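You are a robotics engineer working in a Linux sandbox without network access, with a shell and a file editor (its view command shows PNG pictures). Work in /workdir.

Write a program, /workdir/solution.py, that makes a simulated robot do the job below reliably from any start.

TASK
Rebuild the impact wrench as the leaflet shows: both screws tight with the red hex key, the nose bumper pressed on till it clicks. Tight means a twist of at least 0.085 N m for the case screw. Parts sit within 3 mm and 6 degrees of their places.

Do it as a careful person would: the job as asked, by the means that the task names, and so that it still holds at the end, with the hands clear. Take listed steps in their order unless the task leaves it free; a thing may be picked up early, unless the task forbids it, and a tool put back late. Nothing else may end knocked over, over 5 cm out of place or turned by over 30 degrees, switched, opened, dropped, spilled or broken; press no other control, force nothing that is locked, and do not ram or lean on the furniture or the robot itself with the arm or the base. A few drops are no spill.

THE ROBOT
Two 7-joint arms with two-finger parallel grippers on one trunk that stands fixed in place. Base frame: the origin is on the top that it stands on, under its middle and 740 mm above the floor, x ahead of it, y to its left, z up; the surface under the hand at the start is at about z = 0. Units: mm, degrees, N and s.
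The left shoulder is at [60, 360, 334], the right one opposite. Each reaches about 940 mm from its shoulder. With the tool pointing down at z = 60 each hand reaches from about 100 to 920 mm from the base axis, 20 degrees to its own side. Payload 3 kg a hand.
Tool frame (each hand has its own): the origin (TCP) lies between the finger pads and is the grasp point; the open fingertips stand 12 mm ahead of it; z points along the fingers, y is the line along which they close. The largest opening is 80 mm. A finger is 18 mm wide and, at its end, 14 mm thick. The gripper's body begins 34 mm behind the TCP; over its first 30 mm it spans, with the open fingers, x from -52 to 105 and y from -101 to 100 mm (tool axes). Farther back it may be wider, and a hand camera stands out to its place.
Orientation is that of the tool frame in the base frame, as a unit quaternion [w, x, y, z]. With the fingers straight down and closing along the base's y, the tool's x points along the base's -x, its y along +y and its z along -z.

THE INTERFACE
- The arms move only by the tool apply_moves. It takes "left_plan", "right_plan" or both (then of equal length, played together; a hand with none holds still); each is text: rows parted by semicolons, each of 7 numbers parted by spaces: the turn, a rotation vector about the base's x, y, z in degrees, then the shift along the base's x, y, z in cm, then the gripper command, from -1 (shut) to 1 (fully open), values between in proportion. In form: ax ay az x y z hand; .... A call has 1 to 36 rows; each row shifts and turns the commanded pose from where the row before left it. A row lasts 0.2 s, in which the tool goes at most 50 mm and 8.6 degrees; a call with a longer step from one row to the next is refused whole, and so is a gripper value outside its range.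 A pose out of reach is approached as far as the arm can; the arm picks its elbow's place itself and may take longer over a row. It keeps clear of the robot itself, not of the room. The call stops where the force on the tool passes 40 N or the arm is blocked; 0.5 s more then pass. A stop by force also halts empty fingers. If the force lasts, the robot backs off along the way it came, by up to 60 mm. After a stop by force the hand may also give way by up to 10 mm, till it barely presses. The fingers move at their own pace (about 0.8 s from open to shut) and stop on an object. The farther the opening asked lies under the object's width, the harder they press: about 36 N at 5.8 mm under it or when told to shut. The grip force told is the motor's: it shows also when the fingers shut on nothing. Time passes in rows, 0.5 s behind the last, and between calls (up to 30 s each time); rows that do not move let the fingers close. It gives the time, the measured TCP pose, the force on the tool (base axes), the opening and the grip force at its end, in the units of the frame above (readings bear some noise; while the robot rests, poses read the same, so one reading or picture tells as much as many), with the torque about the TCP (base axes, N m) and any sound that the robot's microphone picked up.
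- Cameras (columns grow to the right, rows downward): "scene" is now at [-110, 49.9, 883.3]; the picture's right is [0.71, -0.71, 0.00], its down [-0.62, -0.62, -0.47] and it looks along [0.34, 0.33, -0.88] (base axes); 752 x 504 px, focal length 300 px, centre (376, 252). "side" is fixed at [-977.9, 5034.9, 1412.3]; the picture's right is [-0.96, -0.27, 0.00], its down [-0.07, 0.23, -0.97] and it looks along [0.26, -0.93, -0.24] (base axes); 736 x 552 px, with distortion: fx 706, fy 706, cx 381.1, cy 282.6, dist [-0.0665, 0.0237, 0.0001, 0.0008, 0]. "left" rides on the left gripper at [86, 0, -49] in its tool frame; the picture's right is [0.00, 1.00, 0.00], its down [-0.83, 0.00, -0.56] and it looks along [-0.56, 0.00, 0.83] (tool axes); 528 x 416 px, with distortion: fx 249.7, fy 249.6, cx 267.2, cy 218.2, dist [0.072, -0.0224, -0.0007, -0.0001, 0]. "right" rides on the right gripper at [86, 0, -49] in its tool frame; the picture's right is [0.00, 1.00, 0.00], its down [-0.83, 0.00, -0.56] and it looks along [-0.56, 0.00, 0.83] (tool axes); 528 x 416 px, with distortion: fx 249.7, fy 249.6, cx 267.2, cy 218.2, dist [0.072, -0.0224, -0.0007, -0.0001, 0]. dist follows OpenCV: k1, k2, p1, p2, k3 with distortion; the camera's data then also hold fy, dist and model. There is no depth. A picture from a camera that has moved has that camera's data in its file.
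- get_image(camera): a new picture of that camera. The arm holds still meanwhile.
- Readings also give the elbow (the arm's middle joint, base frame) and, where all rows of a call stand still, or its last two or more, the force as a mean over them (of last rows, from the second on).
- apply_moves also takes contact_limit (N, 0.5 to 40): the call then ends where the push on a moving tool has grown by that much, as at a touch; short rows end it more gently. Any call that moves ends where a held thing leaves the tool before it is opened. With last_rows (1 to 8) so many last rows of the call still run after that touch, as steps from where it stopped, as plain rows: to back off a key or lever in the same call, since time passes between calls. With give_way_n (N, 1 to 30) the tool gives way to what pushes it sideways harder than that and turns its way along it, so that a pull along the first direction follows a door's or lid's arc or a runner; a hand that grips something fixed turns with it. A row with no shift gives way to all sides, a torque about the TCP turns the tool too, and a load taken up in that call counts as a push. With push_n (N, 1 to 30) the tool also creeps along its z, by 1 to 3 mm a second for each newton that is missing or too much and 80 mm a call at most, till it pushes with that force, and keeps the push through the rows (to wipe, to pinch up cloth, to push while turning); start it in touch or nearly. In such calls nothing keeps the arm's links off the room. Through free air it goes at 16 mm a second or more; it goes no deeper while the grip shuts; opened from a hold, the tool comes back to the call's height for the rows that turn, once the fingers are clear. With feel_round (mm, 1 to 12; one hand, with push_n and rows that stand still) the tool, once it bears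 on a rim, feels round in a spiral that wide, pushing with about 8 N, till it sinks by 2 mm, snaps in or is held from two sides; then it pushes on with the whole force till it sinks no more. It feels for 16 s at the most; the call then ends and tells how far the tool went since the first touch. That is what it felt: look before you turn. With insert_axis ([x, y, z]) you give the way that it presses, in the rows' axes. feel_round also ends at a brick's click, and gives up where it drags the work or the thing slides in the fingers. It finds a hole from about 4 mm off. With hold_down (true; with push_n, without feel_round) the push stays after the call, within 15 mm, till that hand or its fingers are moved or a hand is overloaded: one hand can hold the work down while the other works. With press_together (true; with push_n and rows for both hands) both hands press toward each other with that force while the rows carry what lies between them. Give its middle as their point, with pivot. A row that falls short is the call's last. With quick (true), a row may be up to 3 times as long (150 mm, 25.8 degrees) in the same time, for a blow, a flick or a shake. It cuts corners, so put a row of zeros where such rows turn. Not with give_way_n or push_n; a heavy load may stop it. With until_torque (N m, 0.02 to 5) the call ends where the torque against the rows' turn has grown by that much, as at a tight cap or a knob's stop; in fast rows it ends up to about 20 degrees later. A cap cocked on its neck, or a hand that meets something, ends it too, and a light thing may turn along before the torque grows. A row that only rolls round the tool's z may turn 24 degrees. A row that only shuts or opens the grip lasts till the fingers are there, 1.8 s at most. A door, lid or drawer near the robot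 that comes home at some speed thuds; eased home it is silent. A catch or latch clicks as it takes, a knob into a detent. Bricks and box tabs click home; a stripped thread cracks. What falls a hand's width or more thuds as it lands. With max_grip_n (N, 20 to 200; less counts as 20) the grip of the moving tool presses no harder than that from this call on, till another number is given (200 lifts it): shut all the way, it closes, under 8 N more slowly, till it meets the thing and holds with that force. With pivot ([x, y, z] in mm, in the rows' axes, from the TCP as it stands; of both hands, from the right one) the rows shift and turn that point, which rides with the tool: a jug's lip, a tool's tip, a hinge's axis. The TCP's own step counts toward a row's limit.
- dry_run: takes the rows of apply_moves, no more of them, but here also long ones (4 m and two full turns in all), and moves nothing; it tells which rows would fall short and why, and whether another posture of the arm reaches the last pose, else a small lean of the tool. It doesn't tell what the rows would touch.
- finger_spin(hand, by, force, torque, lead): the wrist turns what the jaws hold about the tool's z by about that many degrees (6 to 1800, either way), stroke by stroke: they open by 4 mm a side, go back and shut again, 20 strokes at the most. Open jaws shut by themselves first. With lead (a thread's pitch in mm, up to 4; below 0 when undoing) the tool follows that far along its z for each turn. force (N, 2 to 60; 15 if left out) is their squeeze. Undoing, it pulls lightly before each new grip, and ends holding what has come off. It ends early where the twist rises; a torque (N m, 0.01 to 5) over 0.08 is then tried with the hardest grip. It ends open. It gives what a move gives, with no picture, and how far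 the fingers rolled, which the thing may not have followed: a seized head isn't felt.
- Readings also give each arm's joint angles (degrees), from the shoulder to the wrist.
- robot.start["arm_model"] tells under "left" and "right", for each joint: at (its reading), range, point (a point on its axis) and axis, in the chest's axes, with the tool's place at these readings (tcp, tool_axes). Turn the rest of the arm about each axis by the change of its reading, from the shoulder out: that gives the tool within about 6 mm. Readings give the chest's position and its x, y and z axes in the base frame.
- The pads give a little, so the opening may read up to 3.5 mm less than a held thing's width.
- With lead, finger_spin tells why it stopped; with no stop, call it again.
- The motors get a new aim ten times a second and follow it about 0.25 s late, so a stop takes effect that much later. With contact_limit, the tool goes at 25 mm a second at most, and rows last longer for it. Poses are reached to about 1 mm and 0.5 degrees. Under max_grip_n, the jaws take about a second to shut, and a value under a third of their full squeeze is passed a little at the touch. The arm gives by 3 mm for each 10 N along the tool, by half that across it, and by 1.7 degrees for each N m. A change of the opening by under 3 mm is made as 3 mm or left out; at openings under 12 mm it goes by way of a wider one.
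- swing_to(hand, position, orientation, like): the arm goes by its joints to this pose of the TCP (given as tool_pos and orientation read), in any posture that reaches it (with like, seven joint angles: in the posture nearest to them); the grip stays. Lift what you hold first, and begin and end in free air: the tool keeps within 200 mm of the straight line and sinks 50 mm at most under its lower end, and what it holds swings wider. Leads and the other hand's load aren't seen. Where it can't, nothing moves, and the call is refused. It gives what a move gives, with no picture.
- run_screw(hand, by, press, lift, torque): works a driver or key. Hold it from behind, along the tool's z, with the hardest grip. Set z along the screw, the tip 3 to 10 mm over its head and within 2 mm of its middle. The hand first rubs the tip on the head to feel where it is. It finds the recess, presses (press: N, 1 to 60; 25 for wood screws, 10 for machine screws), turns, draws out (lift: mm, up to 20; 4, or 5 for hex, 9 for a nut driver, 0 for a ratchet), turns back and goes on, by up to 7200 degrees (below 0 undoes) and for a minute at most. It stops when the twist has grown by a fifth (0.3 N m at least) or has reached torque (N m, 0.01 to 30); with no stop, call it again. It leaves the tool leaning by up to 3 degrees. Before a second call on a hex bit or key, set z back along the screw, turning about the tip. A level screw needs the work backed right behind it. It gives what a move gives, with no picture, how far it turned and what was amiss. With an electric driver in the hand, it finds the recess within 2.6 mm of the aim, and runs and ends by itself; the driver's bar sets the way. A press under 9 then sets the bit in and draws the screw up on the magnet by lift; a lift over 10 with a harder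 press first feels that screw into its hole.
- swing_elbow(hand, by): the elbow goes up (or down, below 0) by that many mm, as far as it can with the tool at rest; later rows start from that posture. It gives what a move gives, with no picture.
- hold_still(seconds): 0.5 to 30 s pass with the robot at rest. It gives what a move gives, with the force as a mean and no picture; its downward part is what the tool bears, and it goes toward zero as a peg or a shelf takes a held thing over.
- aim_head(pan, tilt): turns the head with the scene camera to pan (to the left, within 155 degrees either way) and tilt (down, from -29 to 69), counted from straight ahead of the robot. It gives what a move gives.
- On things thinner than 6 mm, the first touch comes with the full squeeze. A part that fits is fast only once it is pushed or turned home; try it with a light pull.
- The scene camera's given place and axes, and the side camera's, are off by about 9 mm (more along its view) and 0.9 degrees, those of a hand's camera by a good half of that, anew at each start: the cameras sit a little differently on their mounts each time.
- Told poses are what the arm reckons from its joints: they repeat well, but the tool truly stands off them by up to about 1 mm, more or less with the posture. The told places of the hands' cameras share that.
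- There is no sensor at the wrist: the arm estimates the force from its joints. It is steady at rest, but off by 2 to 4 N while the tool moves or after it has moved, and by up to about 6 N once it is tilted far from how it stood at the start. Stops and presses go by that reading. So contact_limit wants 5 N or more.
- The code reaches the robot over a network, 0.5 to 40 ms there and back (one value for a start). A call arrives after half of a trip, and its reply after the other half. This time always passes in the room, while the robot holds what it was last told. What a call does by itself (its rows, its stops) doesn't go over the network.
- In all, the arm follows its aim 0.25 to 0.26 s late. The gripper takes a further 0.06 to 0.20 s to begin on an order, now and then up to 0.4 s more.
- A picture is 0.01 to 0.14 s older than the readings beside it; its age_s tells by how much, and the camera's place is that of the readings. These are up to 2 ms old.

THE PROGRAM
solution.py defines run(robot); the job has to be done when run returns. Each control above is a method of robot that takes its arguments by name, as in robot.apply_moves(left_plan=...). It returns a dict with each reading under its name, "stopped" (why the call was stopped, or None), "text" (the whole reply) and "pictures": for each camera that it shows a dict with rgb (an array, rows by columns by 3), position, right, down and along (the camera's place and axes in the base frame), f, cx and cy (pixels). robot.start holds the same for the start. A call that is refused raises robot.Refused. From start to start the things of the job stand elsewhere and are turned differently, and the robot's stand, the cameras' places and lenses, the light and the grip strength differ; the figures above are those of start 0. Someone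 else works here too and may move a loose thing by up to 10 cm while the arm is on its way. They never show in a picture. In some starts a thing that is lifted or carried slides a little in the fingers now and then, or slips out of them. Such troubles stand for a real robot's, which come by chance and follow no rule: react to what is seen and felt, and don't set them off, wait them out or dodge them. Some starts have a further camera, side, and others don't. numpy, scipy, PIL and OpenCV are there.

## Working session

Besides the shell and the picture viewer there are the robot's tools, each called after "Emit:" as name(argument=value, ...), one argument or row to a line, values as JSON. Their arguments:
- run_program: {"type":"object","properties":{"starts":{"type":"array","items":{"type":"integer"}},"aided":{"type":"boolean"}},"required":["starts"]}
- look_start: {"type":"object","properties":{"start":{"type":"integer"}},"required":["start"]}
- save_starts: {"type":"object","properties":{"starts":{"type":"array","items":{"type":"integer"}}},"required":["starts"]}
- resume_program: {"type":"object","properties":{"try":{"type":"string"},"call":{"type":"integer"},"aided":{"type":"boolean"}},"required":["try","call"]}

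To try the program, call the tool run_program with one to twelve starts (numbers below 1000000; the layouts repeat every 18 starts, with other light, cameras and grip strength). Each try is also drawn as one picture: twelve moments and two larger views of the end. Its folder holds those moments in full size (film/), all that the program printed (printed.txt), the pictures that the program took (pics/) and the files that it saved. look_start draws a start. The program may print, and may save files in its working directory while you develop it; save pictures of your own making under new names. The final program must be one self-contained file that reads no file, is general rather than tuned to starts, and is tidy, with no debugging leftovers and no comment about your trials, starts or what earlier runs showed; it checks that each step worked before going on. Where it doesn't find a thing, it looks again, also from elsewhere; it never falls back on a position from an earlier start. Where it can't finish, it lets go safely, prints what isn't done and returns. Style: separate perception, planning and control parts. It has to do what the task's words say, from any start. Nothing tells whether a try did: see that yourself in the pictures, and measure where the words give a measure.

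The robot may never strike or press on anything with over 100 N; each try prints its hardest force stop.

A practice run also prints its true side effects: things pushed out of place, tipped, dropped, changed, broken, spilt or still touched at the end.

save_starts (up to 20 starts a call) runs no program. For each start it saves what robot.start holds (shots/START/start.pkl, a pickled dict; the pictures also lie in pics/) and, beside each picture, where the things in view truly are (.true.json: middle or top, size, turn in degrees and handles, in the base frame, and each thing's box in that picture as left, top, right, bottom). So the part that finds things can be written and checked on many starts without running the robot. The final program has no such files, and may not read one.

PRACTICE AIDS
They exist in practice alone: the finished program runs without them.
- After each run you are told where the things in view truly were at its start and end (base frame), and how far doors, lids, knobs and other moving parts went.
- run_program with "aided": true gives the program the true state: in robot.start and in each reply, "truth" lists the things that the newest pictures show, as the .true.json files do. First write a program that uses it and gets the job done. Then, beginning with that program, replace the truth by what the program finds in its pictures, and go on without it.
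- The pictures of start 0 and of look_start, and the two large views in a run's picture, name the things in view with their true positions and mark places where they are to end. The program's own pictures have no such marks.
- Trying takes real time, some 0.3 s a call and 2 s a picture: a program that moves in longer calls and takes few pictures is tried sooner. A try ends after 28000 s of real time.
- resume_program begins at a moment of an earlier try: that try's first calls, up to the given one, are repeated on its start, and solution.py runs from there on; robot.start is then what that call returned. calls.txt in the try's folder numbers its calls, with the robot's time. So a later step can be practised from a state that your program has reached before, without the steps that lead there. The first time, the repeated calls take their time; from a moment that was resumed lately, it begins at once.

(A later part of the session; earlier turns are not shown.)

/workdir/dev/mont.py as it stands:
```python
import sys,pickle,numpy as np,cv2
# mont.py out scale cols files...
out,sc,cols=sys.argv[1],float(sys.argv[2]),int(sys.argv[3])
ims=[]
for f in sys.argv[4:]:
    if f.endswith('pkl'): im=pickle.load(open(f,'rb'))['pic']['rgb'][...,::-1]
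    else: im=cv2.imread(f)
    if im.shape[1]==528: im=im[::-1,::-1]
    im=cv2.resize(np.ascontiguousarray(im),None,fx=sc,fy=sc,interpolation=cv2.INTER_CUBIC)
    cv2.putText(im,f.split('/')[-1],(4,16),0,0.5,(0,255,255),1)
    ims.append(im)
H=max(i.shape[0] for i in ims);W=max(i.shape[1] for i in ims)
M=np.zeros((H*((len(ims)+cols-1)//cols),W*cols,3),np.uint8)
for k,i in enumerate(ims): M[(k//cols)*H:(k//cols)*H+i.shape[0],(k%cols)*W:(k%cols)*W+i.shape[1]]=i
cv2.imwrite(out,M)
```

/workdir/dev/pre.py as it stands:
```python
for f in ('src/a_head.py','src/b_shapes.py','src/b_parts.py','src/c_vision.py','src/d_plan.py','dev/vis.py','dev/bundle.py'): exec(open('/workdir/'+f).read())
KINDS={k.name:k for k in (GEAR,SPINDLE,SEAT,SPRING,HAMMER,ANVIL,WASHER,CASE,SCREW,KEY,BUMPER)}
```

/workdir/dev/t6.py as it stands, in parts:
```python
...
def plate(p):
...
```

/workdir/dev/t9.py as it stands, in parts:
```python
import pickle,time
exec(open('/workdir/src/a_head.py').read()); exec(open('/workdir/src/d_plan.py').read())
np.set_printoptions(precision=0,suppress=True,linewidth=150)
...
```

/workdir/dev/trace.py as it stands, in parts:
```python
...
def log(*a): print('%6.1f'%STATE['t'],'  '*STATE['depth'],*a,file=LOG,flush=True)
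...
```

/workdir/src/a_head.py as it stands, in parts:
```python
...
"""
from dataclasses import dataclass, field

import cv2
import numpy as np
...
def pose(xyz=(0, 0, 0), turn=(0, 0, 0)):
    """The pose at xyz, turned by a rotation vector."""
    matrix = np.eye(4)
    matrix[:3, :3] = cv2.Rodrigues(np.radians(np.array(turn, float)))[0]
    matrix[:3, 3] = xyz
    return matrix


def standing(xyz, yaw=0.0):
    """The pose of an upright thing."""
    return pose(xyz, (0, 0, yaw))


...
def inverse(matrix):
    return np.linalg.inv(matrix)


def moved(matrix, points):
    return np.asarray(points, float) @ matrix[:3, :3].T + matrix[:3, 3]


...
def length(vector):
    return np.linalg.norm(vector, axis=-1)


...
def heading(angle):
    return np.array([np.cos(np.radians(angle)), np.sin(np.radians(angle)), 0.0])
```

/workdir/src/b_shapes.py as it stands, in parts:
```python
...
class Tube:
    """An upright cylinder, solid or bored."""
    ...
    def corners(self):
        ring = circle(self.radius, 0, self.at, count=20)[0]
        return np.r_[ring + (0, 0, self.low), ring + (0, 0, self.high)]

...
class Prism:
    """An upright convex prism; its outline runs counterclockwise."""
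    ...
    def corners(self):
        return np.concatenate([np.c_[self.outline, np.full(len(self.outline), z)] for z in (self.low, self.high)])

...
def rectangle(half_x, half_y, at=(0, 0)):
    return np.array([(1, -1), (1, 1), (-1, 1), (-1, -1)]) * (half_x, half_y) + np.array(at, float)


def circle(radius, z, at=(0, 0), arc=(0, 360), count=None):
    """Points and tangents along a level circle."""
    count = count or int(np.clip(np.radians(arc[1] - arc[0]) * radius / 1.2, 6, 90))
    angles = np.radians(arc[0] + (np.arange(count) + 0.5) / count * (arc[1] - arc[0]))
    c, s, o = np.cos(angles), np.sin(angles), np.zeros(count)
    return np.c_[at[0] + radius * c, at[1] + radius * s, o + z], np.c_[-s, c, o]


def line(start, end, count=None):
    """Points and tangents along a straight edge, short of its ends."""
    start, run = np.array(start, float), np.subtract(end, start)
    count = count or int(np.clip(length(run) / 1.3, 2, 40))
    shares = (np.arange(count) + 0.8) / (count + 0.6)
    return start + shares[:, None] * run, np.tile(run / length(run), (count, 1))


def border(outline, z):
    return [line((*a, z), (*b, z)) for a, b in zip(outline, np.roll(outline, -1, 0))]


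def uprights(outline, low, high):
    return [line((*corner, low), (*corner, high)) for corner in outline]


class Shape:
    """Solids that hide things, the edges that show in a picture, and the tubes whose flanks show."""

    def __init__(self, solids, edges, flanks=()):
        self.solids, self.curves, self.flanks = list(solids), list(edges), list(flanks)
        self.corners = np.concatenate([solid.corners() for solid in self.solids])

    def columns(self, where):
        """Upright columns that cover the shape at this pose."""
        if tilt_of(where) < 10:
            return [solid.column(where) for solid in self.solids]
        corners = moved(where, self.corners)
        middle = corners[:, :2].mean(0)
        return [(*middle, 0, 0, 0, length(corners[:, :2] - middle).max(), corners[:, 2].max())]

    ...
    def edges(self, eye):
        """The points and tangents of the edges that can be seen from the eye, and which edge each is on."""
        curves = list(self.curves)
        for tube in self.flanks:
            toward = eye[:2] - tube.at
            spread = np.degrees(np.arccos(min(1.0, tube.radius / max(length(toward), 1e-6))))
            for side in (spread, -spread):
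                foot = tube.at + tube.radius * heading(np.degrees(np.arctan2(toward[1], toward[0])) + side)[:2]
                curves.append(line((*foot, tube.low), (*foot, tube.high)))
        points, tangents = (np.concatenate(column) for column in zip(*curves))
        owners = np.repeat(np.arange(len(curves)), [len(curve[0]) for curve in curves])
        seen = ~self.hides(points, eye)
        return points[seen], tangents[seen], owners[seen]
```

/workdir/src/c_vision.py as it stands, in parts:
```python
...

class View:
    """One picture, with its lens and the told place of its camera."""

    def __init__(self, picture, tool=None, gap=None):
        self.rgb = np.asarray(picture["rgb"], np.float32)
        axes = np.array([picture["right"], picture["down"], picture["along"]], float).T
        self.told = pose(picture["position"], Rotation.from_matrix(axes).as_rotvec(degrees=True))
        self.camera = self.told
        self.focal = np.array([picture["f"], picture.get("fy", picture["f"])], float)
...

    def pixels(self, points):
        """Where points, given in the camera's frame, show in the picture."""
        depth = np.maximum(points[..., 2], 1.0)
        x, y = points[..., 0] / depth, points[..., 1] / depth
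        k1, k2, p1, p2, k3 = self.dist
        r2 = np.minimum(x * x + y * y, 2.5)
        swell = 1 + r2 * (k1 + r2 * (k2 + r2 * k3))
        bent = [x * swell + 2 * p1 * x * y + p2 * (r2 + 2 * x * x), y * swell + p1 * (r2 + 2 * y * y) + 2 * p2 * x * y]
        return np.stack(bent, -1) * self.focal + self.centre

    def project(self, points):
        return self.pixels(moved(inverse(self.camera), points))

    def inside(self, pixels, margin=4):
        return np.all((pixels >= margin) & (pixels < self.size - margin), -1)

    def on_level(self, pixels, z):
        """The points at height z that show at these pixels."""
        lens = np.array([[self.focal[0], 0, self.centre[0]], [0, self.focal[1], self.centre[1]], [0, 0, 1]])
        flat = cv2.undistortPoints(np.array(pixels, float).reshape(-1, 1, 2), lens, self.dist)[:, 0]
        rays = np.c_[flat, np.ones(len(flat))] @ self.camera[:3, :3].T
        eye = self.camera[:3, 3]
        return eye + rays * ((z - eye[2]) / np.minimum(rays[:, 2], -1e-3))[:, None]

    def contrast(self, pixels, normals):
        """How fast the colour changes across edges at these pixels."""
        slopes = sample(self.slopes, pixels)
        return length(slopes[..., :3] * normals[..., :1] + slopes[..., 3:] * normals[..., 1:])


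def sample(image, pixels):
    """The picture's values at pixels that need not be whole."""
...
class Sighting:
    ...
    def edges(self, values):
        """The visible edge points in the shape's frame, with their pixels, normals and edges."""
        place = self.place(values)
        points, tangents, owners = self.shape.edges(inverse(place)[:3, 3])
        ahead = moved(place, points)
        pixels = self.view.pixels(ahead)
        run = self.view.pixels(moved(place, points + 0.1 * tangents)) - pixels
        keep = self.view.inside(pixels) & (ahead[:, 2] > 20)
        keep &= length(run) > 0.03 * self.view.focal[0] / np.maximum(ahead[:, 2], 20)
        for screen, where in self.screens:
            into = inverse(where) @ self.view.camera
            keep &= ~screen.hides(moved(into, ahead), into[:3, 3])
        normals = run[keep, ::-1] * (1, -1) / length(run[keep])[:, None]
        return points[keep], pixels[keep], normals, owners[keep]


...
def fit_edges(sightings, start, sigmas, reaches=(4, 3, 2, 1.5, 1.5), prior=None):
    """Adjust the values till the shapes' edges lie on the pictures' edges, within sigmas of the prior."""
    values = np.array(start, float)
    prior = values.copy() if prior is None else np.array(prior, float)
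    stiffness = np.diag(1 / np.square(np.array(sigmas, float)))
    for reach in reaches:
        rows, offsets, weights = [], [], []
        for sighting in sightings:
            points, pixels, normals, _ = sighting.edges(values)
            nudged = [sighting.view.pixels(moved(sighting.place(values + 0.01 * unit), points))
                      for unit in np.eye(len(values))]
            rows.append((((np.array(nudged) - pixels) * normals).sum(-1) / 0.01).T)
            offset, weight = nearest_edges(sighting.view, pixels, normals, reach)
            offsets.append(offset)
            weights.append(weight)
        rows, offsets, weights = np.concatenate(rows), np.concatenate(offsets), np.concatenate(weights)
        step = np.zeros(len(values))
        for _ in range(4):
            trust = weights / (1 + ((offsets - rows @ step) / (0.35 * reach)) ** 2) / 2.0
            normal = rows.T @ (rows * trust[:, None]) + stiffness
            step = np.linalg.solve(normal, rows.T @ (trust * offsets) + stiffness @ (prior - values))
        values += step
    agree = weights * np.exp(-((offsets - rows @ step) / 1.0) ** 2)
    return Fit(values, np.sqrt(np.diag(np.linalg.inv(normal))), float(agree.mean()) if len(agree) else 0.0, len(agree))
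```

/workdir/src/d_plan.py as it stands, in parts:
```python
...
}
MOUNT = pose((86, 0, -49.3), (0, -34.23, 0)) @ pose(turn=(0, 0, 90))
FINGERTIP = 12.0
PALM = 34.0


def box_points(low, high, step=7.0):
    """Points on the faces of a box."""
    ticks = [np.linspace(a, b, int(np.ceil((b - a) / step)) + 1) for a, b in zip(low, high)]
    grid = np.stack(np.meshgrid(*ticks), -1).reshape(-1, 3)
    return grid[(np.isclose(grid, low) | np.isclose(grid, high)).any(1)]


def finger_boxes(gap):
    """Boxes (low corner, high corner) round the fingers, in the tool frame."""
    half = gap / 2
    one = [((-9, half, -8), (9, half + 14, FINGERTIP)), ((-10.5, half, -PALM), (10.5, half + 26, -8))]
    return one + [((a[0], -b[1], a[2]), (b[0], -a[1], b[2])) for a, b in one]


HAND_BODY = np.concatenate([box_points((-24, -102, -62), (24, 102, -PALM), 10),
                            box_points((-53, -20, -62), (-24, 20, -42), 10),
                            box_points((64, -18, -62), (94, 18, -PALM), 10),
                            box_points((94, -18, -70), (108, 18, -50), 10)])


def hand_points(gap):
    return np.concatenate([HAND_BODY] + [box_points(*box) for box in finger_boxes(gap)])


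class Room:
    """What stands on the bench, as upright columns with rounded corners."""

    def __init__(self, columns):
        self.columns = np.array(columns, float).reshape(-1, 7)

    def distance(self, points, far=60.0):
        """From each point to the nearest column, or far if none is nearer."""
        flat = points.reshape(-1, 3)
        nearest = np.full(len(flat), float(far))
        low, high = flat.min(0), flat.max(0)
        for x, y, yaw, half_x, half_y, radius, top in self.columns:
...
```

View /workdir/m.png

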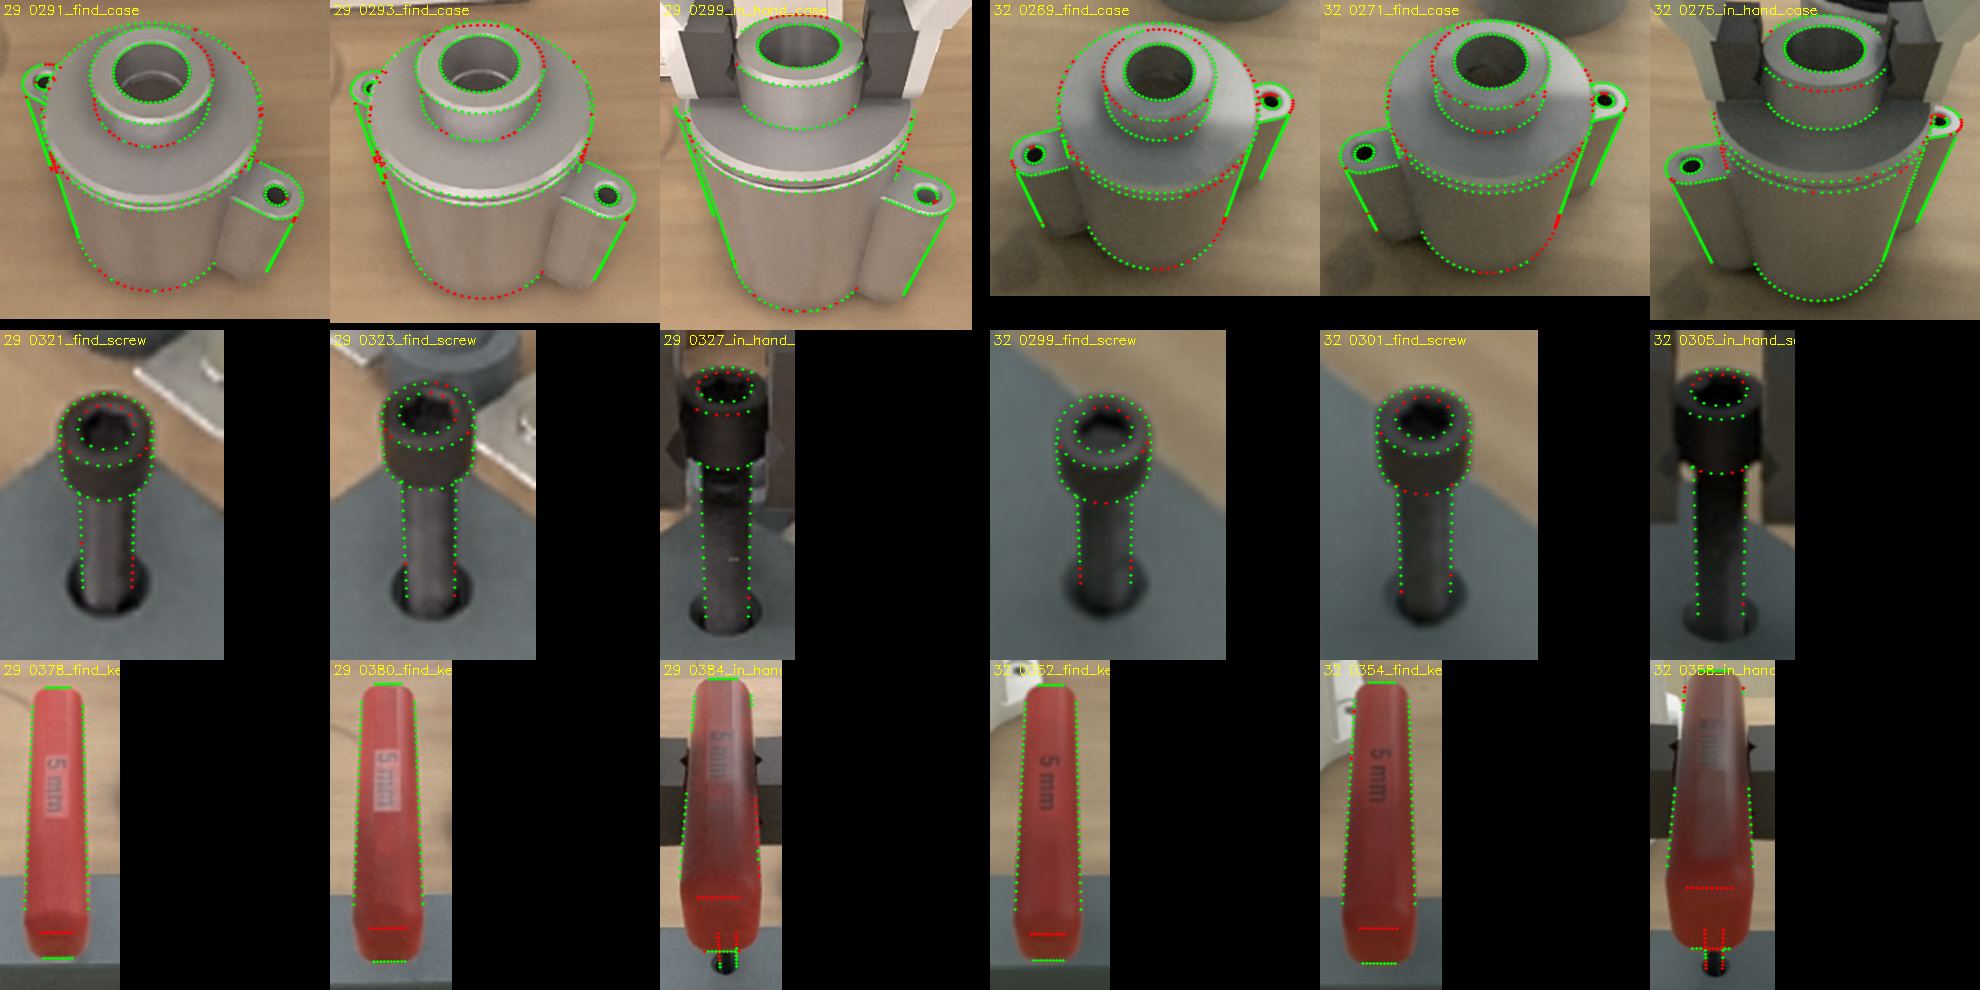

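```bash
cd /workdir; for s in 29 30 31 32 33 34 35; do grep -h " off " runs/024_start$s/log.txt | python3 -c "
import sys,re,numpy as np
for l in sys.stdin:
    o=np.array(l.split('off [')[1].split(']')[0].split(),float); t=float(re.search(r\"'tilt': ([\d.]+)\",l).group(1))
    if np.abs(o).max()>1.1 or t>2: print($s,l[:7],re.search(r\"'name': '([^']*)'\",l).group(1),o,t)
"; done | head -50; grep -h "run_s" runs/024_start3[01]/log.txt | cut -c1-420; sed -n 1,3p runs/024_start30/printed.txt
```

```text
29  564.8  red hex key [-2.2 -1.1  0.6] 0.0
29  629.0  red hex key [-0.6 -1.2  0.3] 1.0
29  695.3  red hex key [-0.9  1.7  0.3] 1.0
30   84.4  planet gear [-0.2 -0.4  1.2] 0.0
30  270.6  square drive anvil [-0.1  0.6 -2.1] 0.0
30  555.1  red hex key [ 0.   1.4 -0.2] 0.0
30  685.7  red hex key [-1.3  0.5  0.6] 1.0
30  776.9  red hex key [-1.3  0.2 -0.4] 2.0
30  850.8  red hex key [ 0.4  1.3 -1.2] 1.0
31  212.4  hammer spring [-0.1 -1.2  0. ] 0.0
31  387.6  case screw [0.4 0.3 1.3] 0.0
31  611.7  red hex key [ 0.5 -1.2 -0.5] 1.0
32  429.6  red hex key [-0.6  1.2 -0.1] 0.0
33   82.5  planet gear [-0.5  1.5 -0.5] 0.0
33  143.9  ring gear spindle [-0.9  0.2  1.3] 1.0
33  496.4  red hex key [1.2 1.2 0.2] 0.0
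33  552.0  red hex key [-0.7  1.9  0.6] 0.0
33  556.8  red hex key [-0.3  1.4 -0.5] 1.0
33  614.8  red hex key [0.  2.  0.9] 1.0
33  695.5  red hex key [1.2 2.  0.6] 0.0
33  699.3  red hex key [ 2.1  0.7 -0.9] 2.0
33  759.9  red hex key [-0.5  3.   1.8] 0.0
33  763.5  red hex key [ 1.9  1.  -1.5] 2.0
33  828.8  red hex key [-0.   3.4  0.6] 0.0
33  832.5  red hex key [ 2.1  0.7 -0.3] 3.0
34   77.3  planet gear [-0.1  1.4  0.1] 0.0
34  323.9  hammer case [ 1.2 -0.6 -0.2] 0.0
34  399.9  case screw [-1.5 -0.4  0.8] 0.0
34  510.0  red hex key [ 0.3 -0.6  1.2] 0.0
34  747.9  red hex key [0.2 1.6 1.3] 0.0
35  236.8  striking hammer [ 0.6  1.6 -0.2] 0.0
35  443.4  red hex key [1.4 0.5 0.3] 0.0
35  692.9  red hex key [1.2 1.1 0.5] 1.0
35  756.9  red hex key [ 0.5 -0.9  1.2] 1.0
 553.7  #406 run_s l <285.7 41.1 253.1 y121.6 t0.3> F [-0.3  0.4 -1.7] gap 14.8 {'by': 4000, 'press': 10, 'lift': 5, 'torque': 0.13}  turned: 111.0
 616.4  #414 run_s l <284.1 42.2 252.0 y89.4 t1.0> F [-0.3  0.1 -2. ] gap 14.8 {'by': 4000, 'press': 10, 'lift': 5, 'torque': 0.13}  turned: 664.0
 683.2  #422 run_s l <286.1 40.8 247.3 y90.2 t1.2> F [ 0.2  0.5 -1.1] gap 14.8 {'by': 4000, 'press': 10, 'lift': 5, 'torque': 0.13}  turned: 614.0
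 702.1  #430 run_s l <286.8 40.1 241.3 y21.8 t0.4> F [-2.2 -0.5  0.2] gap 14.8 {'by': 4000, 'press': 10, 'lift': 5, 'torque': 0.13}  turned: 5.0 | stopped: the twist has grown
 775.7  #442 run_s l <281.8 -40.7 250.8 y123.7 t1.4> F [-0.4  0.1 -2.8] gap 14.8 {'by': 4000, 'press': 10, 'lift': 5, 'torque': 0.13}  turned: 271.0
 844.6  #450 run_s l <281.6 -41.8 248.2 y-111.8 t0.8> F [-2.1 -0.5 -1.1] gap 14.8 {'by': 4000, 'press': 10, 'lift': 5, 'torque': 0.13}  turned: 0.0 | stopped: the bit has found no recess
 538.0  #391 run_s r <283.7 -58.3 252.7 y-78.7 t0.2> F [-0.6  0.5  0.7] gap 15.2 {'by': 4000, 'press': 10, 'lift': 5, 'torque': 0.13}  turned: 231.0
 604.7  #398 run_s r <284.9 -58.0 249.8 y169.5 t1.5> F [-0.6  0.8  1.6] gap 15.2 {'by': 4000, 'press': 10, 'lift': 5, 'torque': 0.13}  turned: 0.0 | stopped: the bit has found no recess
 677.8  #410 run_s r <284.2 -140.7 253.3 y-92.4 t0.6> F [0.  1.1 0.3] gap 15.2 {'by': 4000, 'press': 10, 'lift': 5, 'torque': 0.13}  turned: 382.0
 739.3  #418 run_s r <285.0 -140.8 251.4 y-82.7 t0.8> F [ 0.5  0.1 -1.4] gap 15.2 {'by': 4000, 'press': 10, 'lift': 5, 'torque': 0.13}  turned: 594.0
 788.4  #426 run_s r <285.0 -140.3 240.3 y-14.6 t0.6> F [-0.4 -0.1  1.8] gap 15.2 {'by': 4000, 'press': 10, 'lift': 5, 'torque': 0.13}  turned: 212.0 | stopped: the twist has grown
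bumper 16 snap
```

```bash
cd /workdir; python3 dev/t21.py | tail -17; python3 dev/mont.py m2.png 0.9 4 runs/024_start30/00[0-2]*survey.pkl
```

```text
35 r 0.97 [-1.32  5.2  -2.34  0.   -0.16 -0.17] [0.16 0.15 0.16 0.16 0.23 0.23 0.25 0.24 5.03 5.09 4.91 5.02]
wood 20423 [-0.17 -0.    0.06 -0.27 -0.    0.09 -0.6   0.01  0.22]
planet gear 2243 [-0.09  0.02  0.06  0.2   0.35  0.53 -0.21  0.2   0.52]
ring gear spindle 756 [-0.21 -0.19 -0.07 -0.34 -0.32 -0.12 -0.64 -0.33  0.06]
spring seat 654 [-0.19 -0.17 -0.13 -0.31 -0.27 -0.21 -0.11  0.45  0.74]
hammer spring 671 [-0.67 -0.48 -0.22 -0.85 -0.72 -0.49 -0.99 -0.41 -0.17]
striking hammer 751 [-0.2  -0.17 -0.15 -0.31 -0.26 -0.21  0.02  0.41  0.64]
square drive anvil 642 [-0.18 -0.05  0.02 -0.3  -0.13  0.01 -1.7  -1.26 -0.63]
thrust washer 776 [ 0.12  0.25  0.32  0.08  0.15  0.25 -0.5   0.14  0.29]
plate 711 [-0.19 -0.16 -0.15 -0.27 -0.25 -0.22  0.03  0.38  0.48]
battery 708 [ 0.18  0.25  0.29 -0.72 -0.68 -0.61 -0.51 -0.4  -0.16]
rack 608 [-0.32 -0.29  0.78 -0.33 -0.31 -0.21 -0.67 -0.19 -0.09]
board 711 [ 0.05  0.07  0.28 -0.69  0.15  0.21 -0.45 -0.03  0.22]
hammer case 447 [-0.18 -0.17 -0.15 -0.27 -0.25 -0.22 -0.01  0.22  0.48]
nose bumper 620 [-0.15 -0.1  -0.02 -0.25 -0.18 -0.06 -1.28 -0.79 -0.36]
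leaflet 68 [-0.14 -0.12  0.09 -0.19 -0.18  0.15 -0.5   0.37  0.43]
red hex key 421 [ 0.27  0.78  0.99 -0.26 -0.21 -0.17 -1.05 -0.62 -0.07]
```

View /workdir/m2.png

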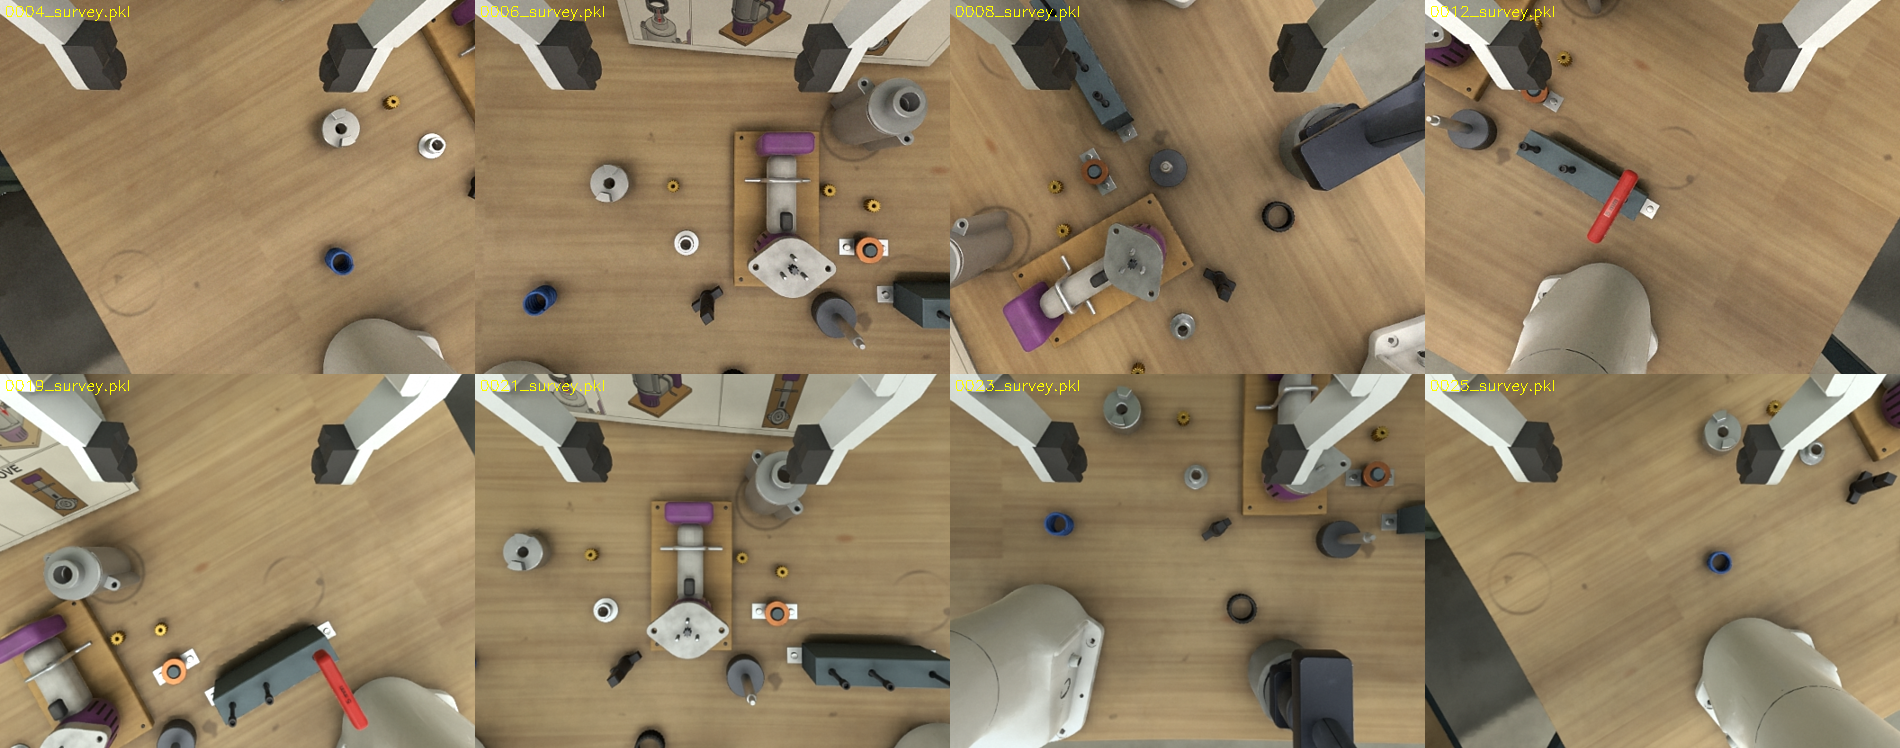

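```bash
cd /workdir; cp -r src dev/src_v1; python3 - <<'E'
s=open('src/b_shapes.py').read()
old=s[s.index('class Shape:'):s.index('    def columns(self, where):')]
new='''@dataclass(frozen=True)
class Paint:
    """A range of colours: redness, yellowness and lightness, as logarithms against the wood of the bench."""
    low: tuple
    high: tuple

    def likeness(self, colours):
        beyond = np.maximum(np.maximum(self.low - colours, colours - self.high), 0) / (0.04, 0.05, 0.18)
        return np.exp(-(beyond ** 2).sum(-1))


@dataclass
class Patch:
    """Points of a shape that show in a paint, and points round them that do not."""
    paint: Paint
    inside: np.ndarray
    outside: np.ndarray


def rings(*circles, count=8):
    """Points on level circles (radius, z)."""
    return np.concatenate([circle(radius, z, count=count)[0] for radius, z in circles])


def lattice(xs, ys, zs):
    return np.stack(np.meshgrid(xs, ys, zs, indexing="ij"), -1).reshape(-1, 3).astype(float)


class Shape:
    """Solids that hide things, edges and flanks of tubes that show in a picture, and patches of colour."""

    def __init__(self, solids, edges=(), flanks=(), patches=(), yaws=(0,)):
        self.solids, self.curves, self.flanks = list(solids), list(edges), list(flanks)
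        self.patches, self.yaws = patches, yaws
        self.corners = np.concatenate([solid.corners() for solid in self.solids])

'''
s=s.replace(old,new)
s=s.replace('''        """The points and tangents of the edges that can be seen from the eye, and which edge each is on."""''','''        """The points and tangents of the edges that can be seen from the eye."""''')
s=s.replace('''        owners = np.repeat(np.arange(len(curves)), [len(curve[0]) for curve in curves])
''','').replace('return points[seen], tangents[seen], owners[seen]','return points[seen], tangents[seen]')
open('src/b_shapes.py','w').write(s)
E
cat > src/b_parts.py <<'E'

STEEL = Paint((-0.22, -0.34, -0.1), (-0.12, -0.19, 0.9))
SLATE = Paint((-0.23, -0.38, -0.9), (-0.12, -0.22, 0.0))
BLACK = Paint((-0.25, -0.35, -3.0), (0.05, 0.03, -0.65))
PAPER = Paint((-0.2, -0.3, -0.2), (-0.08, -0.12, 0.8))
BRASS = Paint((-0.1, 0.25, -0.6), (0.12, 1.5, 0.8))
BLUE = Paint((-1.5, -1.5, -1.5), (-0.24, -0.48, 0.3))
TEAL = Paint((-0.42, -0.42, -1.0), (-0.26, -0.24, 0.2))
ORANGE = Paint((0.15, 0.05, -0.7), (0.5, 0.45, 0.6))
PURPLE = Paint((0.1, -1.0, -1.0), (0.5, -0.5, 0.2))
RED = Paint((0.3, -0.35, -1.5), (1.6, -0.05, 0.3))

PIN_RADIUS, PIN_BEARINGS, HOLE_RADIUS, PLATE_HEIGHT = 13.5, (0, 120, 240), 41.0, 70.0
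KEY_HOLE, SCREW_HOLES = (0, 0, 4), ((0, 75, 4), (0, 125, 4))


def turned(tubes, rims, paint, inside, outside, flanks=()):
    """A round shape of tubes. Its edges and its patch of colour are level circles (radius, z)."""
    return Shape(tubes, [circle(radius, z) for radius, z in rims], flanks, [Patch(paint, rings(*inside), rings(*outside))])


def hammer_shape():
    body = Tube(25.8, 0, 20, 7.4)
    solids, edges = [body], [circle(25.6, 19.6), circle(7.4, 19.4), circle(25.8, 0.3)]
    for side in (0, 180):
        lug = np.array([14 * heading(side - 23.5)] + [25.3 * heading(side + a) for a in np.linspace(-23.5, 23.5, 5)]
                       + [14 * heading(side + 23.5)])[:, :2]
        solids.append(Prism(lug, 20, 27))
        edges += border(lug, 26.9)
    return Shape(solids, edges, [body], [Patch(STEEL, rings((12, 20), (21, 20)), rings((35, 12)))], range(0, 180, 10))


def anvil_shape():
    wings, square = rectangle(5.5, 23.6), rectangle(6.3, 6.3)
    collar, shaft = Tube(11, 0, 7.3), Tube(9.25, 7.3, 35.3)
    edges = border(wings, 7.3) + border(wings, 0.2) + border(square, 48.2) + uprights(square, 35.3, 48)
    patch = Patch(BLACK, np.r_[lattice([0], [0], [5, 25, 42]), lattice([0], [-20, -13, 13, 20], [4])],
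                  np.r_[lattice([-17, 17], [-17, 0, 17], [3]), lattice([0], [-31, 31], [3])])
    return Shape([Prism(wings, 0, 7.3), Prism(square, 35.3, 49), collar, shaft],
                 edges + [circle(11, 0.2), circle(9.25, 35.3)], [shaft], [patch], range(0, 180, 10))


def case_shape():
    solids, flanks = [Tube(31, 0, 77), Tube(16, 77, 91, 10.2)], [Tube(31, 2, 70)]
    edges = [circle(radius, z) for radius, z in ((30.9, 76.9), (31.1, 73.1), (31, 1.2), (16, 79.5), (16.1, 90.6), (9.95, 91.1))]
    for side in (1, -1):
        at = (HOLE_RADIUS * side, 0)
        solids += [Tube(7.4, 0, 59.6, at=at), Prism(rectangle(6, 7.4, (35 * side, 0)), 0, 59.6)]
        edges += [circle(7.35, 59.9, at, (-90 * side, 180 - 90 * side)), circle(3.05, 59.4, at, count=24)]
        edges += [line((31 * side, y, 59.9), (*at[:1], y, 59.9)) for y in (7.35, -7.35)]
        flanks.append(Tube(7.35, 2, 56, at=at))
    patch = Patch(STEEL, np.r_[rings((25, 78), (13, 90)), lattice([-46, -35, 35, 46], [0], [60])], rings((56, 70)))
    return Shape(solids, edges, flanks, [patch], range(0, 180, 10))


def screw_shape():
    edges = [circle(4.65, 71.8), circle(4.7, 65.9), circle(2.75, 71.9), circle(2.6, 0.2)]
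    patch = Patch(BLACK, np.r_[lattice([0], [0], [69, 62, 55]), rings((2.5, 70), count=4)], rings((10, 70)))
    return Shape([Tube(4.9, 66, 71.8), Tube(2.9, 0, 66)], edges, [Tube(4.8, 66.5, 71.3), Tube(2.9, 1, 65)], [patch])


def key_shape():
    edges = [line((-33, y, 114.2), (33, y, 114.2), 30) for y in (7.05, -7.05)] + [circle(2.6, 0.2)]
    edges += [line((x, -4, z), (x, 4, z), 10) for x in (37.4, -37.4) for z in (115.3, 100.2)]
    patch = Patch(RED, lattice([0, -16, 16, -32, 32], [-2, 2], [112]),
                  np.r_[lattice([-25, 0, 25], [-17, 17], [112]), lattice([-47, 47], [0], [112])])
    return Shape([Prism(rectangle(37.6, 7.3), 100.2, 114.4), Tube(2.7, 0, 101)], edges, [Tube(2.85, 1, 80)], [patch],
                 range(0, 180, 10))


def plate_shape():
    """The motor's plate with its three pins and two screw holes; its top is at z = 0."""
    middle, ear = 33.8, 8.8
    spread = np.degrees(np.arccos((middle - ear) / HOLE_RADIUS))
    pins = [Tube(2.4, 0, 12, at=PIN_RADIUS * heading(angle)[:2]) for angle in PIN_BEARINGS]
    solids, edges = [Tube(5.2, 0, 10), Tube(middle, -8, 0)] + pins, []
    for side in (90, 270):
        hole = HOLE_RADIUS * heading(side)
        solids.append(Tube(ear, -8, 0, 3.7, hole[:2]))
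        edges += [circle(middle, -0.2, arc=(side + spread, side + 180 - spread)), circle(3.75, 0, hole[:2]),
                  circle(ear, -0.2, hole[:2], (side - spread, side + spread))]
        edges += [line(middle * heading(angle) - (0, 0, 0.2), hole + ear * heading(angle) - (0, 0, 0.2))
                  for angle in (side - spread, side + spread)]
    return Shape(solids, edges)


def jig_shape():
    """The wrench's motor, grip and battery, clamped on their board, in the frame of the plate."""
    board = rectangle(110, 60, (60, 0))
    solids = [Prism(board, -70, -58), Tube(32, -58, -8), Prism(rectangle(56, 18, (78, 0)), -58, -21),
              Prism(rectangle(13, 8, (55, 0)), -58, -13), Prism(rectangle(13, 30, (145.5, 0)), -58, -8),
              Prism(rectangle(3, 23, (103, 0)), -58, -16), Prism(rectangle(3, 45, (103, 0)), -58, -52)]
    patches = [Patch(STEEL, rings((22, 0), (29, 0)), rings((56, 0))),
               Patch(PURPLE, lattice([140, 151], [-22, 0, 22], [-8]), lattice([145], [-44, 44], [-8]))]
    return Shape(solids + PLATE.solids, PLATE.curves + border(board, -58), patches=patches, yaws=range(0, 360, 5))


def rack_shape():
    """The block that holds the key and the screws, in the frame of the key's hole."""
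    block = rectangle(18, 85, (0, 60))
    patches = [Patch(TEAL, lattice([11, -11], [40, -18, 10, 100, 138], [46]),
                     np.r_[lattice([-32, 32], [-10, 60, 130], [46]), lattice([-8, 8], [-37, 157], [46])]),
               Patch(RED, rings((2, 116), count=4), lattice([0], [120], [116]))]
    edges = border(block, 46) + [circle(4, 46, hole[:2]) for hole in (KEY_HOLE, *SCREW_HOLES)]
    return Shape([Prism(block, 0, 46), Prism(rectangle(12, 107, (0, 60)), 0, 6)], edges, patches=patches, yaws=range(0, 360, 6))


def leaflet_shape():
    """The leaflet leans back from its foot; its frame is at the middle of that edge."""
    lean = np.array([[1, 0, 0], [0, 1, 0], [0.51, 0, 1]])
    across = [0, -200, -150, -100, -50, 50, 100, 150, 200]
    patches = [Patch(PAPER, lattice([0], across, [8, 20]) @ lean, lattice([-10, -22], across, [0])),
               Patch(PAPER, lattice([0], [-202, 202], [8, 30, 60]) @ lean, lattice([0], [-222, 222], [8, 30, 60]) @ lean)]
    steps = [Prism(rectangle(96.5 - 8.5 * step, 210, (96.5 + 8.5 * step, 0)), 0, 33.2 * (step + 1)) for step in range(8)]
    return Shape(steps, patches=patches, yaws=range(-30, 31, 2))


def pads_shape(gap):
    """The edges of the black finger pads that the hand's camera sees, in the tool frame."""
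    runs = [((8.1, 2.5, 9.9), (8.1, 9, 9.9), 9), ((8.1, 9.7, 9), (8.1, 9.7, -5), 12),
            ((6, 8.1, -6), (-7, 8.1, -6), 12), ((-8.1, 1.5, -6), (-8.1, 7.5, -6), 8)]
    edges = [line(*(np.add(end, (0, gap / 2, 0)) * (1, side, 1) for end in ends), count)
             for *ends, count in runs for side in (1, -1)]
    return Shape([Tube(1, -100, -99)], edges)


def fingers_shape(gap):
    """What the fingers hide from the hand's camera, in the tool frame."""
    pieces = [(9, 0, 12, -10, 11), (10, 2, 18, -18, 8), (10, 6, 28, -28, -8), (10, 12, 40, -45, -20)]
    return Shape([Prism(rectangle(half_x, (outer - inner) / 2, (0, side * (gap + inner + outer) / 2)), low, high)
                  for half_x, inner, outer, low, high in pieces for side in (1, -1)])


PLATE = plate_shape()
JIG, RACK, LEAFLET = jig_shape(), rack_shape(), leaflet_shape()
STAND = Shape([Tube(14, 0, 15), Prism(rectangle(12, 34), 0, 5)])


@dataclass(eq=False)
class Kind:
    """A kind of loose part. Its frame is at the middle of its foot."""
    name: str
    shape: Shape
    width: float            # across the place where it is gripped
    floor: float            # how far above its foot the fingertips stay
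    period: float = 0       # the turn after which it looks the same; 0 if it is round
    level: float = 0        # the height of its foot where it waits
    turns: tuple = ()
    slide: float = 0

    def __post_init__(self):
        self.height = self.shape.corners[:, 2].max()
        self.reach = length(self.shape.corners[:, :2]).max()
        self.opening, self.release = self.width + 16, self.width + 8
        self.lift = 55 if self.level == 4 else 15
        self.close_look = max(40, self.height + 12 - self.floor)
        self.hovers = (max(120 - self.floor - self.level, self.close_look + 25), self.close_look + 25, self.close_look)


GEAR = Kind("planet gear", turned([Tube(7.8, 0, 9.7, 2.9)], [(2.5, 9.8), (7.55, 10.1)], BRASS, [(5, 9.5)], [(15, 5)]),
            16.3, 1.5)
SPINDLE = Kind("ring gear spindle",
               turned([Tube(26.9, 0, 16.2), Tube(6.9, 16, 60.5), Tube(3.8, 60, 67.8)], [(26.9, 16.2), (26.8, 1), (2.75, 68)],
                      SLATE, [(13, 16), (22, 16)], [(36, 8)], [Tube(6.8, 16, 60)]), 13.9, 36)
SEAT = Kind("spring seat",
            turned([Tube(17.9, 0, 2.7), Tube(10.4, 2.7, 12, 7.4)], [(17.85, 2.6), (10.3, 12.3), (7.2, 11.8)],
                   STEEL, [(14.5, 3), (9, 12)], [(25, 2)]), 21.4, 6.5)
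SPRING = Kind("hammer spring",
              turned([Tube(16.1, 0, 20.4, 13)], [(15.95, 20.4), (12.85, 20.3), (16, 3.15)],
                     BLUE, [(14.5, 19), (14.5, 10)], [(25, 10)], [Tube(16, 2, 19)]), 33, 8)
HAMMER = Kind("striking hammer", hammer_shape(), 52, 3, 180)
ANVIL = Kind("square drive anvil", anvil_shape(), 18.4, 14, 180)
WASHER = Kind("thrust washer", turned([Tube(17.8, 0, 3, 10.2)], [(17.7, 3.3), (10.2, 3.5)], ORANGE, [(14, 3)], [(24, 3), (4, 3)]),
              36, -3.5, level=12)
CASE = Kind("hammer case", case_shape(), 32, 80.5, 180)
SCREW = Kind("case screw", screw_shape(), 10, 63, level=4, slide=3)
KEY = Kind("red hex key", key_shape(), 15, 98, 180, level=4, turns=(0, 180))
BUMPER = Kind("nose bumper",
              turned([Tube(21.3, 0, 11.6, 16.4)], [(21.35, 11.6), (16.1, 12), (21.2, 1.8)],
                     BLACK, [(19, 11), (19, 3)], [(29, 6), (5, 3)], [Tube(21, 0, 11)]), 43, 1.5)
COUNTS = {GEAR: 3, SPINDLE: 1, SEAT: 1, SPRING: 1, HAMMER: 1, ANVIL: 1, WASHER: 1, CASE: 1, SCREW: 2, KEY: 1, BUMPER: 1}
E
python3 - <<'E'
s=open('/workdir/src/c_vision.py').read()
a=s.index('class View:'); b=s.index('    def pixels(self, points):')
s=s[:a]+'''MOUNT = pose((86, 0, -49.3), (0, -34.23, 0)) @ pose(turn=(0, 0, 90))
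BENCH_LOW, BENCH_HIGH = (0, -560), (760, 680)


def nudged(where, values):
    """A pose shifted by the first three values, and turned about its origin by the other three."""
    matrix = pose(where[:3, 3] + values[:3], values[3:6])
    matrix[:3, :3] = matrix[:3, :3] @ where[:3, :3]
    return matrix


class Camera:
    """What has been learnt of a hand's camera: how it sits off its mount, and how it shows the bench's wood."""

    def __init__(self):
        self.offset = np.zeros(6)
        self.wood = None


class View:
    """One picture of a hand's camera, with its lens and the pose of the hand."""

    def __init__(self, picture, source, gap):
        self.source, self.gap = source, gap
        axes = np.array([picture["right"], picture["down"], picture["along"]], float).T
        self.told = pose(picture["position"], Rotation.from_matrix(axes).as_rotvec(degrees=True))
        self.tool = self.told @ inverse(MOUNT)
        self.screens = [(fingers_shape(gap), self.tool)]
        self.focal = np.array([picture["f"], picture.get("fy", picture["f"])], float)
        self.centre = np.array([picture["cx"], picture["cy"]], float)
        self.dist = np.array(picture.get("dist", np.zeros(5)), float)
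        self.rgb = np.asarray(picture["rgb"], np.float32)
        self.size = np.array(self.rgb.shape[1::-1])
        slopes = [ndimage.gaussian_filter(self.rgb, (0.8, 0.8, 0), order=order) for order in ((0, 1, 0), (1, 0, 0))]
        self.slopes = np.concatenate(slopes, 2)
        self.painted = {}

    @property
    def camera(self):
        return self.camera_at(self.source.offset)

    def camera_at(self, offset):
        return self.told @ pose(offset[:3], offset[3:6])

    @cached_property
    def colours(self):
        """Each pixel's redness, yellowness and lightness against the wood of the bench."""
        logs = np.log(cv2.GaussianBlur(self.rgb, (0, 0), 0.7) + 4)
        colours = np.dstack([logs[..., 0] - logs[..., 1], logs[..., 1] - logs[..., 2], logs[..., 1]])
        if self.source.wood is None:
            pixels = self.project(lattice(range(150, 500, 10), range(-450, 550, 10), [0]))
            self.source.wood = np.median(sample(colours, pixels[self.inside(pixels)]), 0)
        colours = colours - self.source.wood
        wooden = length(colours[..., :2]) < 0.05
        return colours - (0, 0, np.median(colours[wooden, 2]) if wooden.mean() > 0.03 else 0)

    @cached_property
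    def clear(self):
        """One for the pixels that show something other than the hand and what it holds."""
        mask = np.ones(self.rgb.shape[:2], np.uint8)
        for shape, where in self.screens:
            for solid in shape.solids:
                hull = cv2.convexHull(self.project(moved(where, solid.corners())).astype(np.int32))
                cv2.fillConvexPoly(mask, hull, 0)
        return cv2.erode(mask, np.ones((7, 7)), borderValue=0)

    def likeness(self, paint, points):
        """How like a paint the picture is where points show, and whether they do show."""
        if paint not in self.painted:
            self.painted[paint] = (paint.likeness(self.colours) * self.clear).astype(np.float32)
        column, row = np.moveaxis(np.clip(self.project(points) + 0.5, 0, self.size - 1).astype(int), -1, 0)
        return self.painted[paint][row, column], self.clear[row, column]

'''+s[b:]
a=s.index('    def on_level(self'); b=s.index('    def contrast(self')
s=s[:a]+s[b:]
s=s.replace('''        """The visible edge points in the shape's frame, with their pixels, normals and edges."""''','''        """The visible edge points in the shape's frame, with their pixels and normals."""''')
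s=s.replace('points, tangents, owners = self.shape.edges','points, tangents = self.shape.edges').replace('normals, owners[keep]','normals').replace('points, pixels, normals, _ = sighting.edges(values)','points, pixels, normals = sighting.edges(values)')
s=s.replace('nudged = [sighting','beside = [sighting').replace('np.array(nudged)','np.array(beside)')
s+='''

def best_overlay(sightings, starts, shifts):
    """Of all the starting values, each with all the shifts, the one that puts the edges on the most contrast."""
    best, merit = starts[0], 0
    for values in np.array(starts, float):
        total, count = np.zeros(len(shifts)), 10
        for sighting in sightings:
            points, _, normals = (column[::2] for column in sighting.edges(values))
            place = sighting.place(values)
            axes = np.array([sighting.place(values + unit)[:3, 3] - place[:3, 3] for unit in np.eye(len(values))[:3]])
            pixels = sighting.view.pixels(moved(place, points) + (shifts @ axes)[:, None])
            total += np.minimum(sighting.view.contrast(pixels, normals), 12).sum(1)
            count += len(points)
        if total.max() / count > merit:
            best, merit = np.r_[values[:3] + shifts[total.argmax()], values[3:]], total.max() / count
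    return best


def paint_share(views, paint, points):
    """How like a paint the pictures are, on the whole, at each set of points. Also how much of each set shows."""
    total = shown = 0
    for view in views:
        likeness, shows = view.likeness(paint, points)
        total, shown = total + likeness, shown + shows
    seen = shown > 0
    return (total / np.maximum(shown, 1)).sum(-1) / np.maximum(seen.sum(-1), 1), seen.mean(-1)


def colour_match(views, shape, spots, yaw):
    """How well the pictures' colours agree with a shape that stands at each of the spots, from 0 to 1."""
    match = 0
    for patch in shape.patches:
        (inside, seen), (outside, _) = (paint_share(views, patch.paint, spots[:, None] + moved(standing((0, 0, 0), yaw), points))
                                        for points in (patch.inside, patch.outside))
        match += (inside - outside) * np.minimum(1, 1.5 * seen) / len(shape.patches)
    return match


def likely_places(views, shape, level, count):
    """The upright poses on a level at which the pictures' colours are most like a shape's, with their matches."""
    patch = shape.patches[0]
    spots = lattice(*(np.arange(low, high, 3.0) for low, high in zip(BENCH_LOW, BENCH_HIGH)), [level])
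    probe = patch.inside[:1] if len(shape.yaws) == 1 or length(patch.inside[0, :2]) < 1 else patch.inside[:1]
    return spots, probe
'''
s=s[:s.index('def likely_places')].rstrip()+'\n'
open('/workdir/src/c_vision.py','w').write(s)
s=open('/workdir/src/a_head.py').read()
s=s.replace('from dataclasses import dataclass, field\n','from dataclasses import dataclass, field\nfrom functools import cached_property\n')
open('/workdir/src/a_head.py','w').write(s)
s=open('/workdir/src/d_plan.py').read()
s=s.replace('MOUNT = pose((86, 0, -49.3), (0, -34.23, 0)) @ pose(turn=(0, 0, 90))\n','')
open('/workdir/src/d_plan.py','w').write(s)
E
python3 -V; python3 -c "import numpy,scipy,cv2;print(numpy.__version__,scipy.__version__,cv2.__version__)"
```

```text
Python 3.13.15
2.3.5 1.16.1 4.12.0
```

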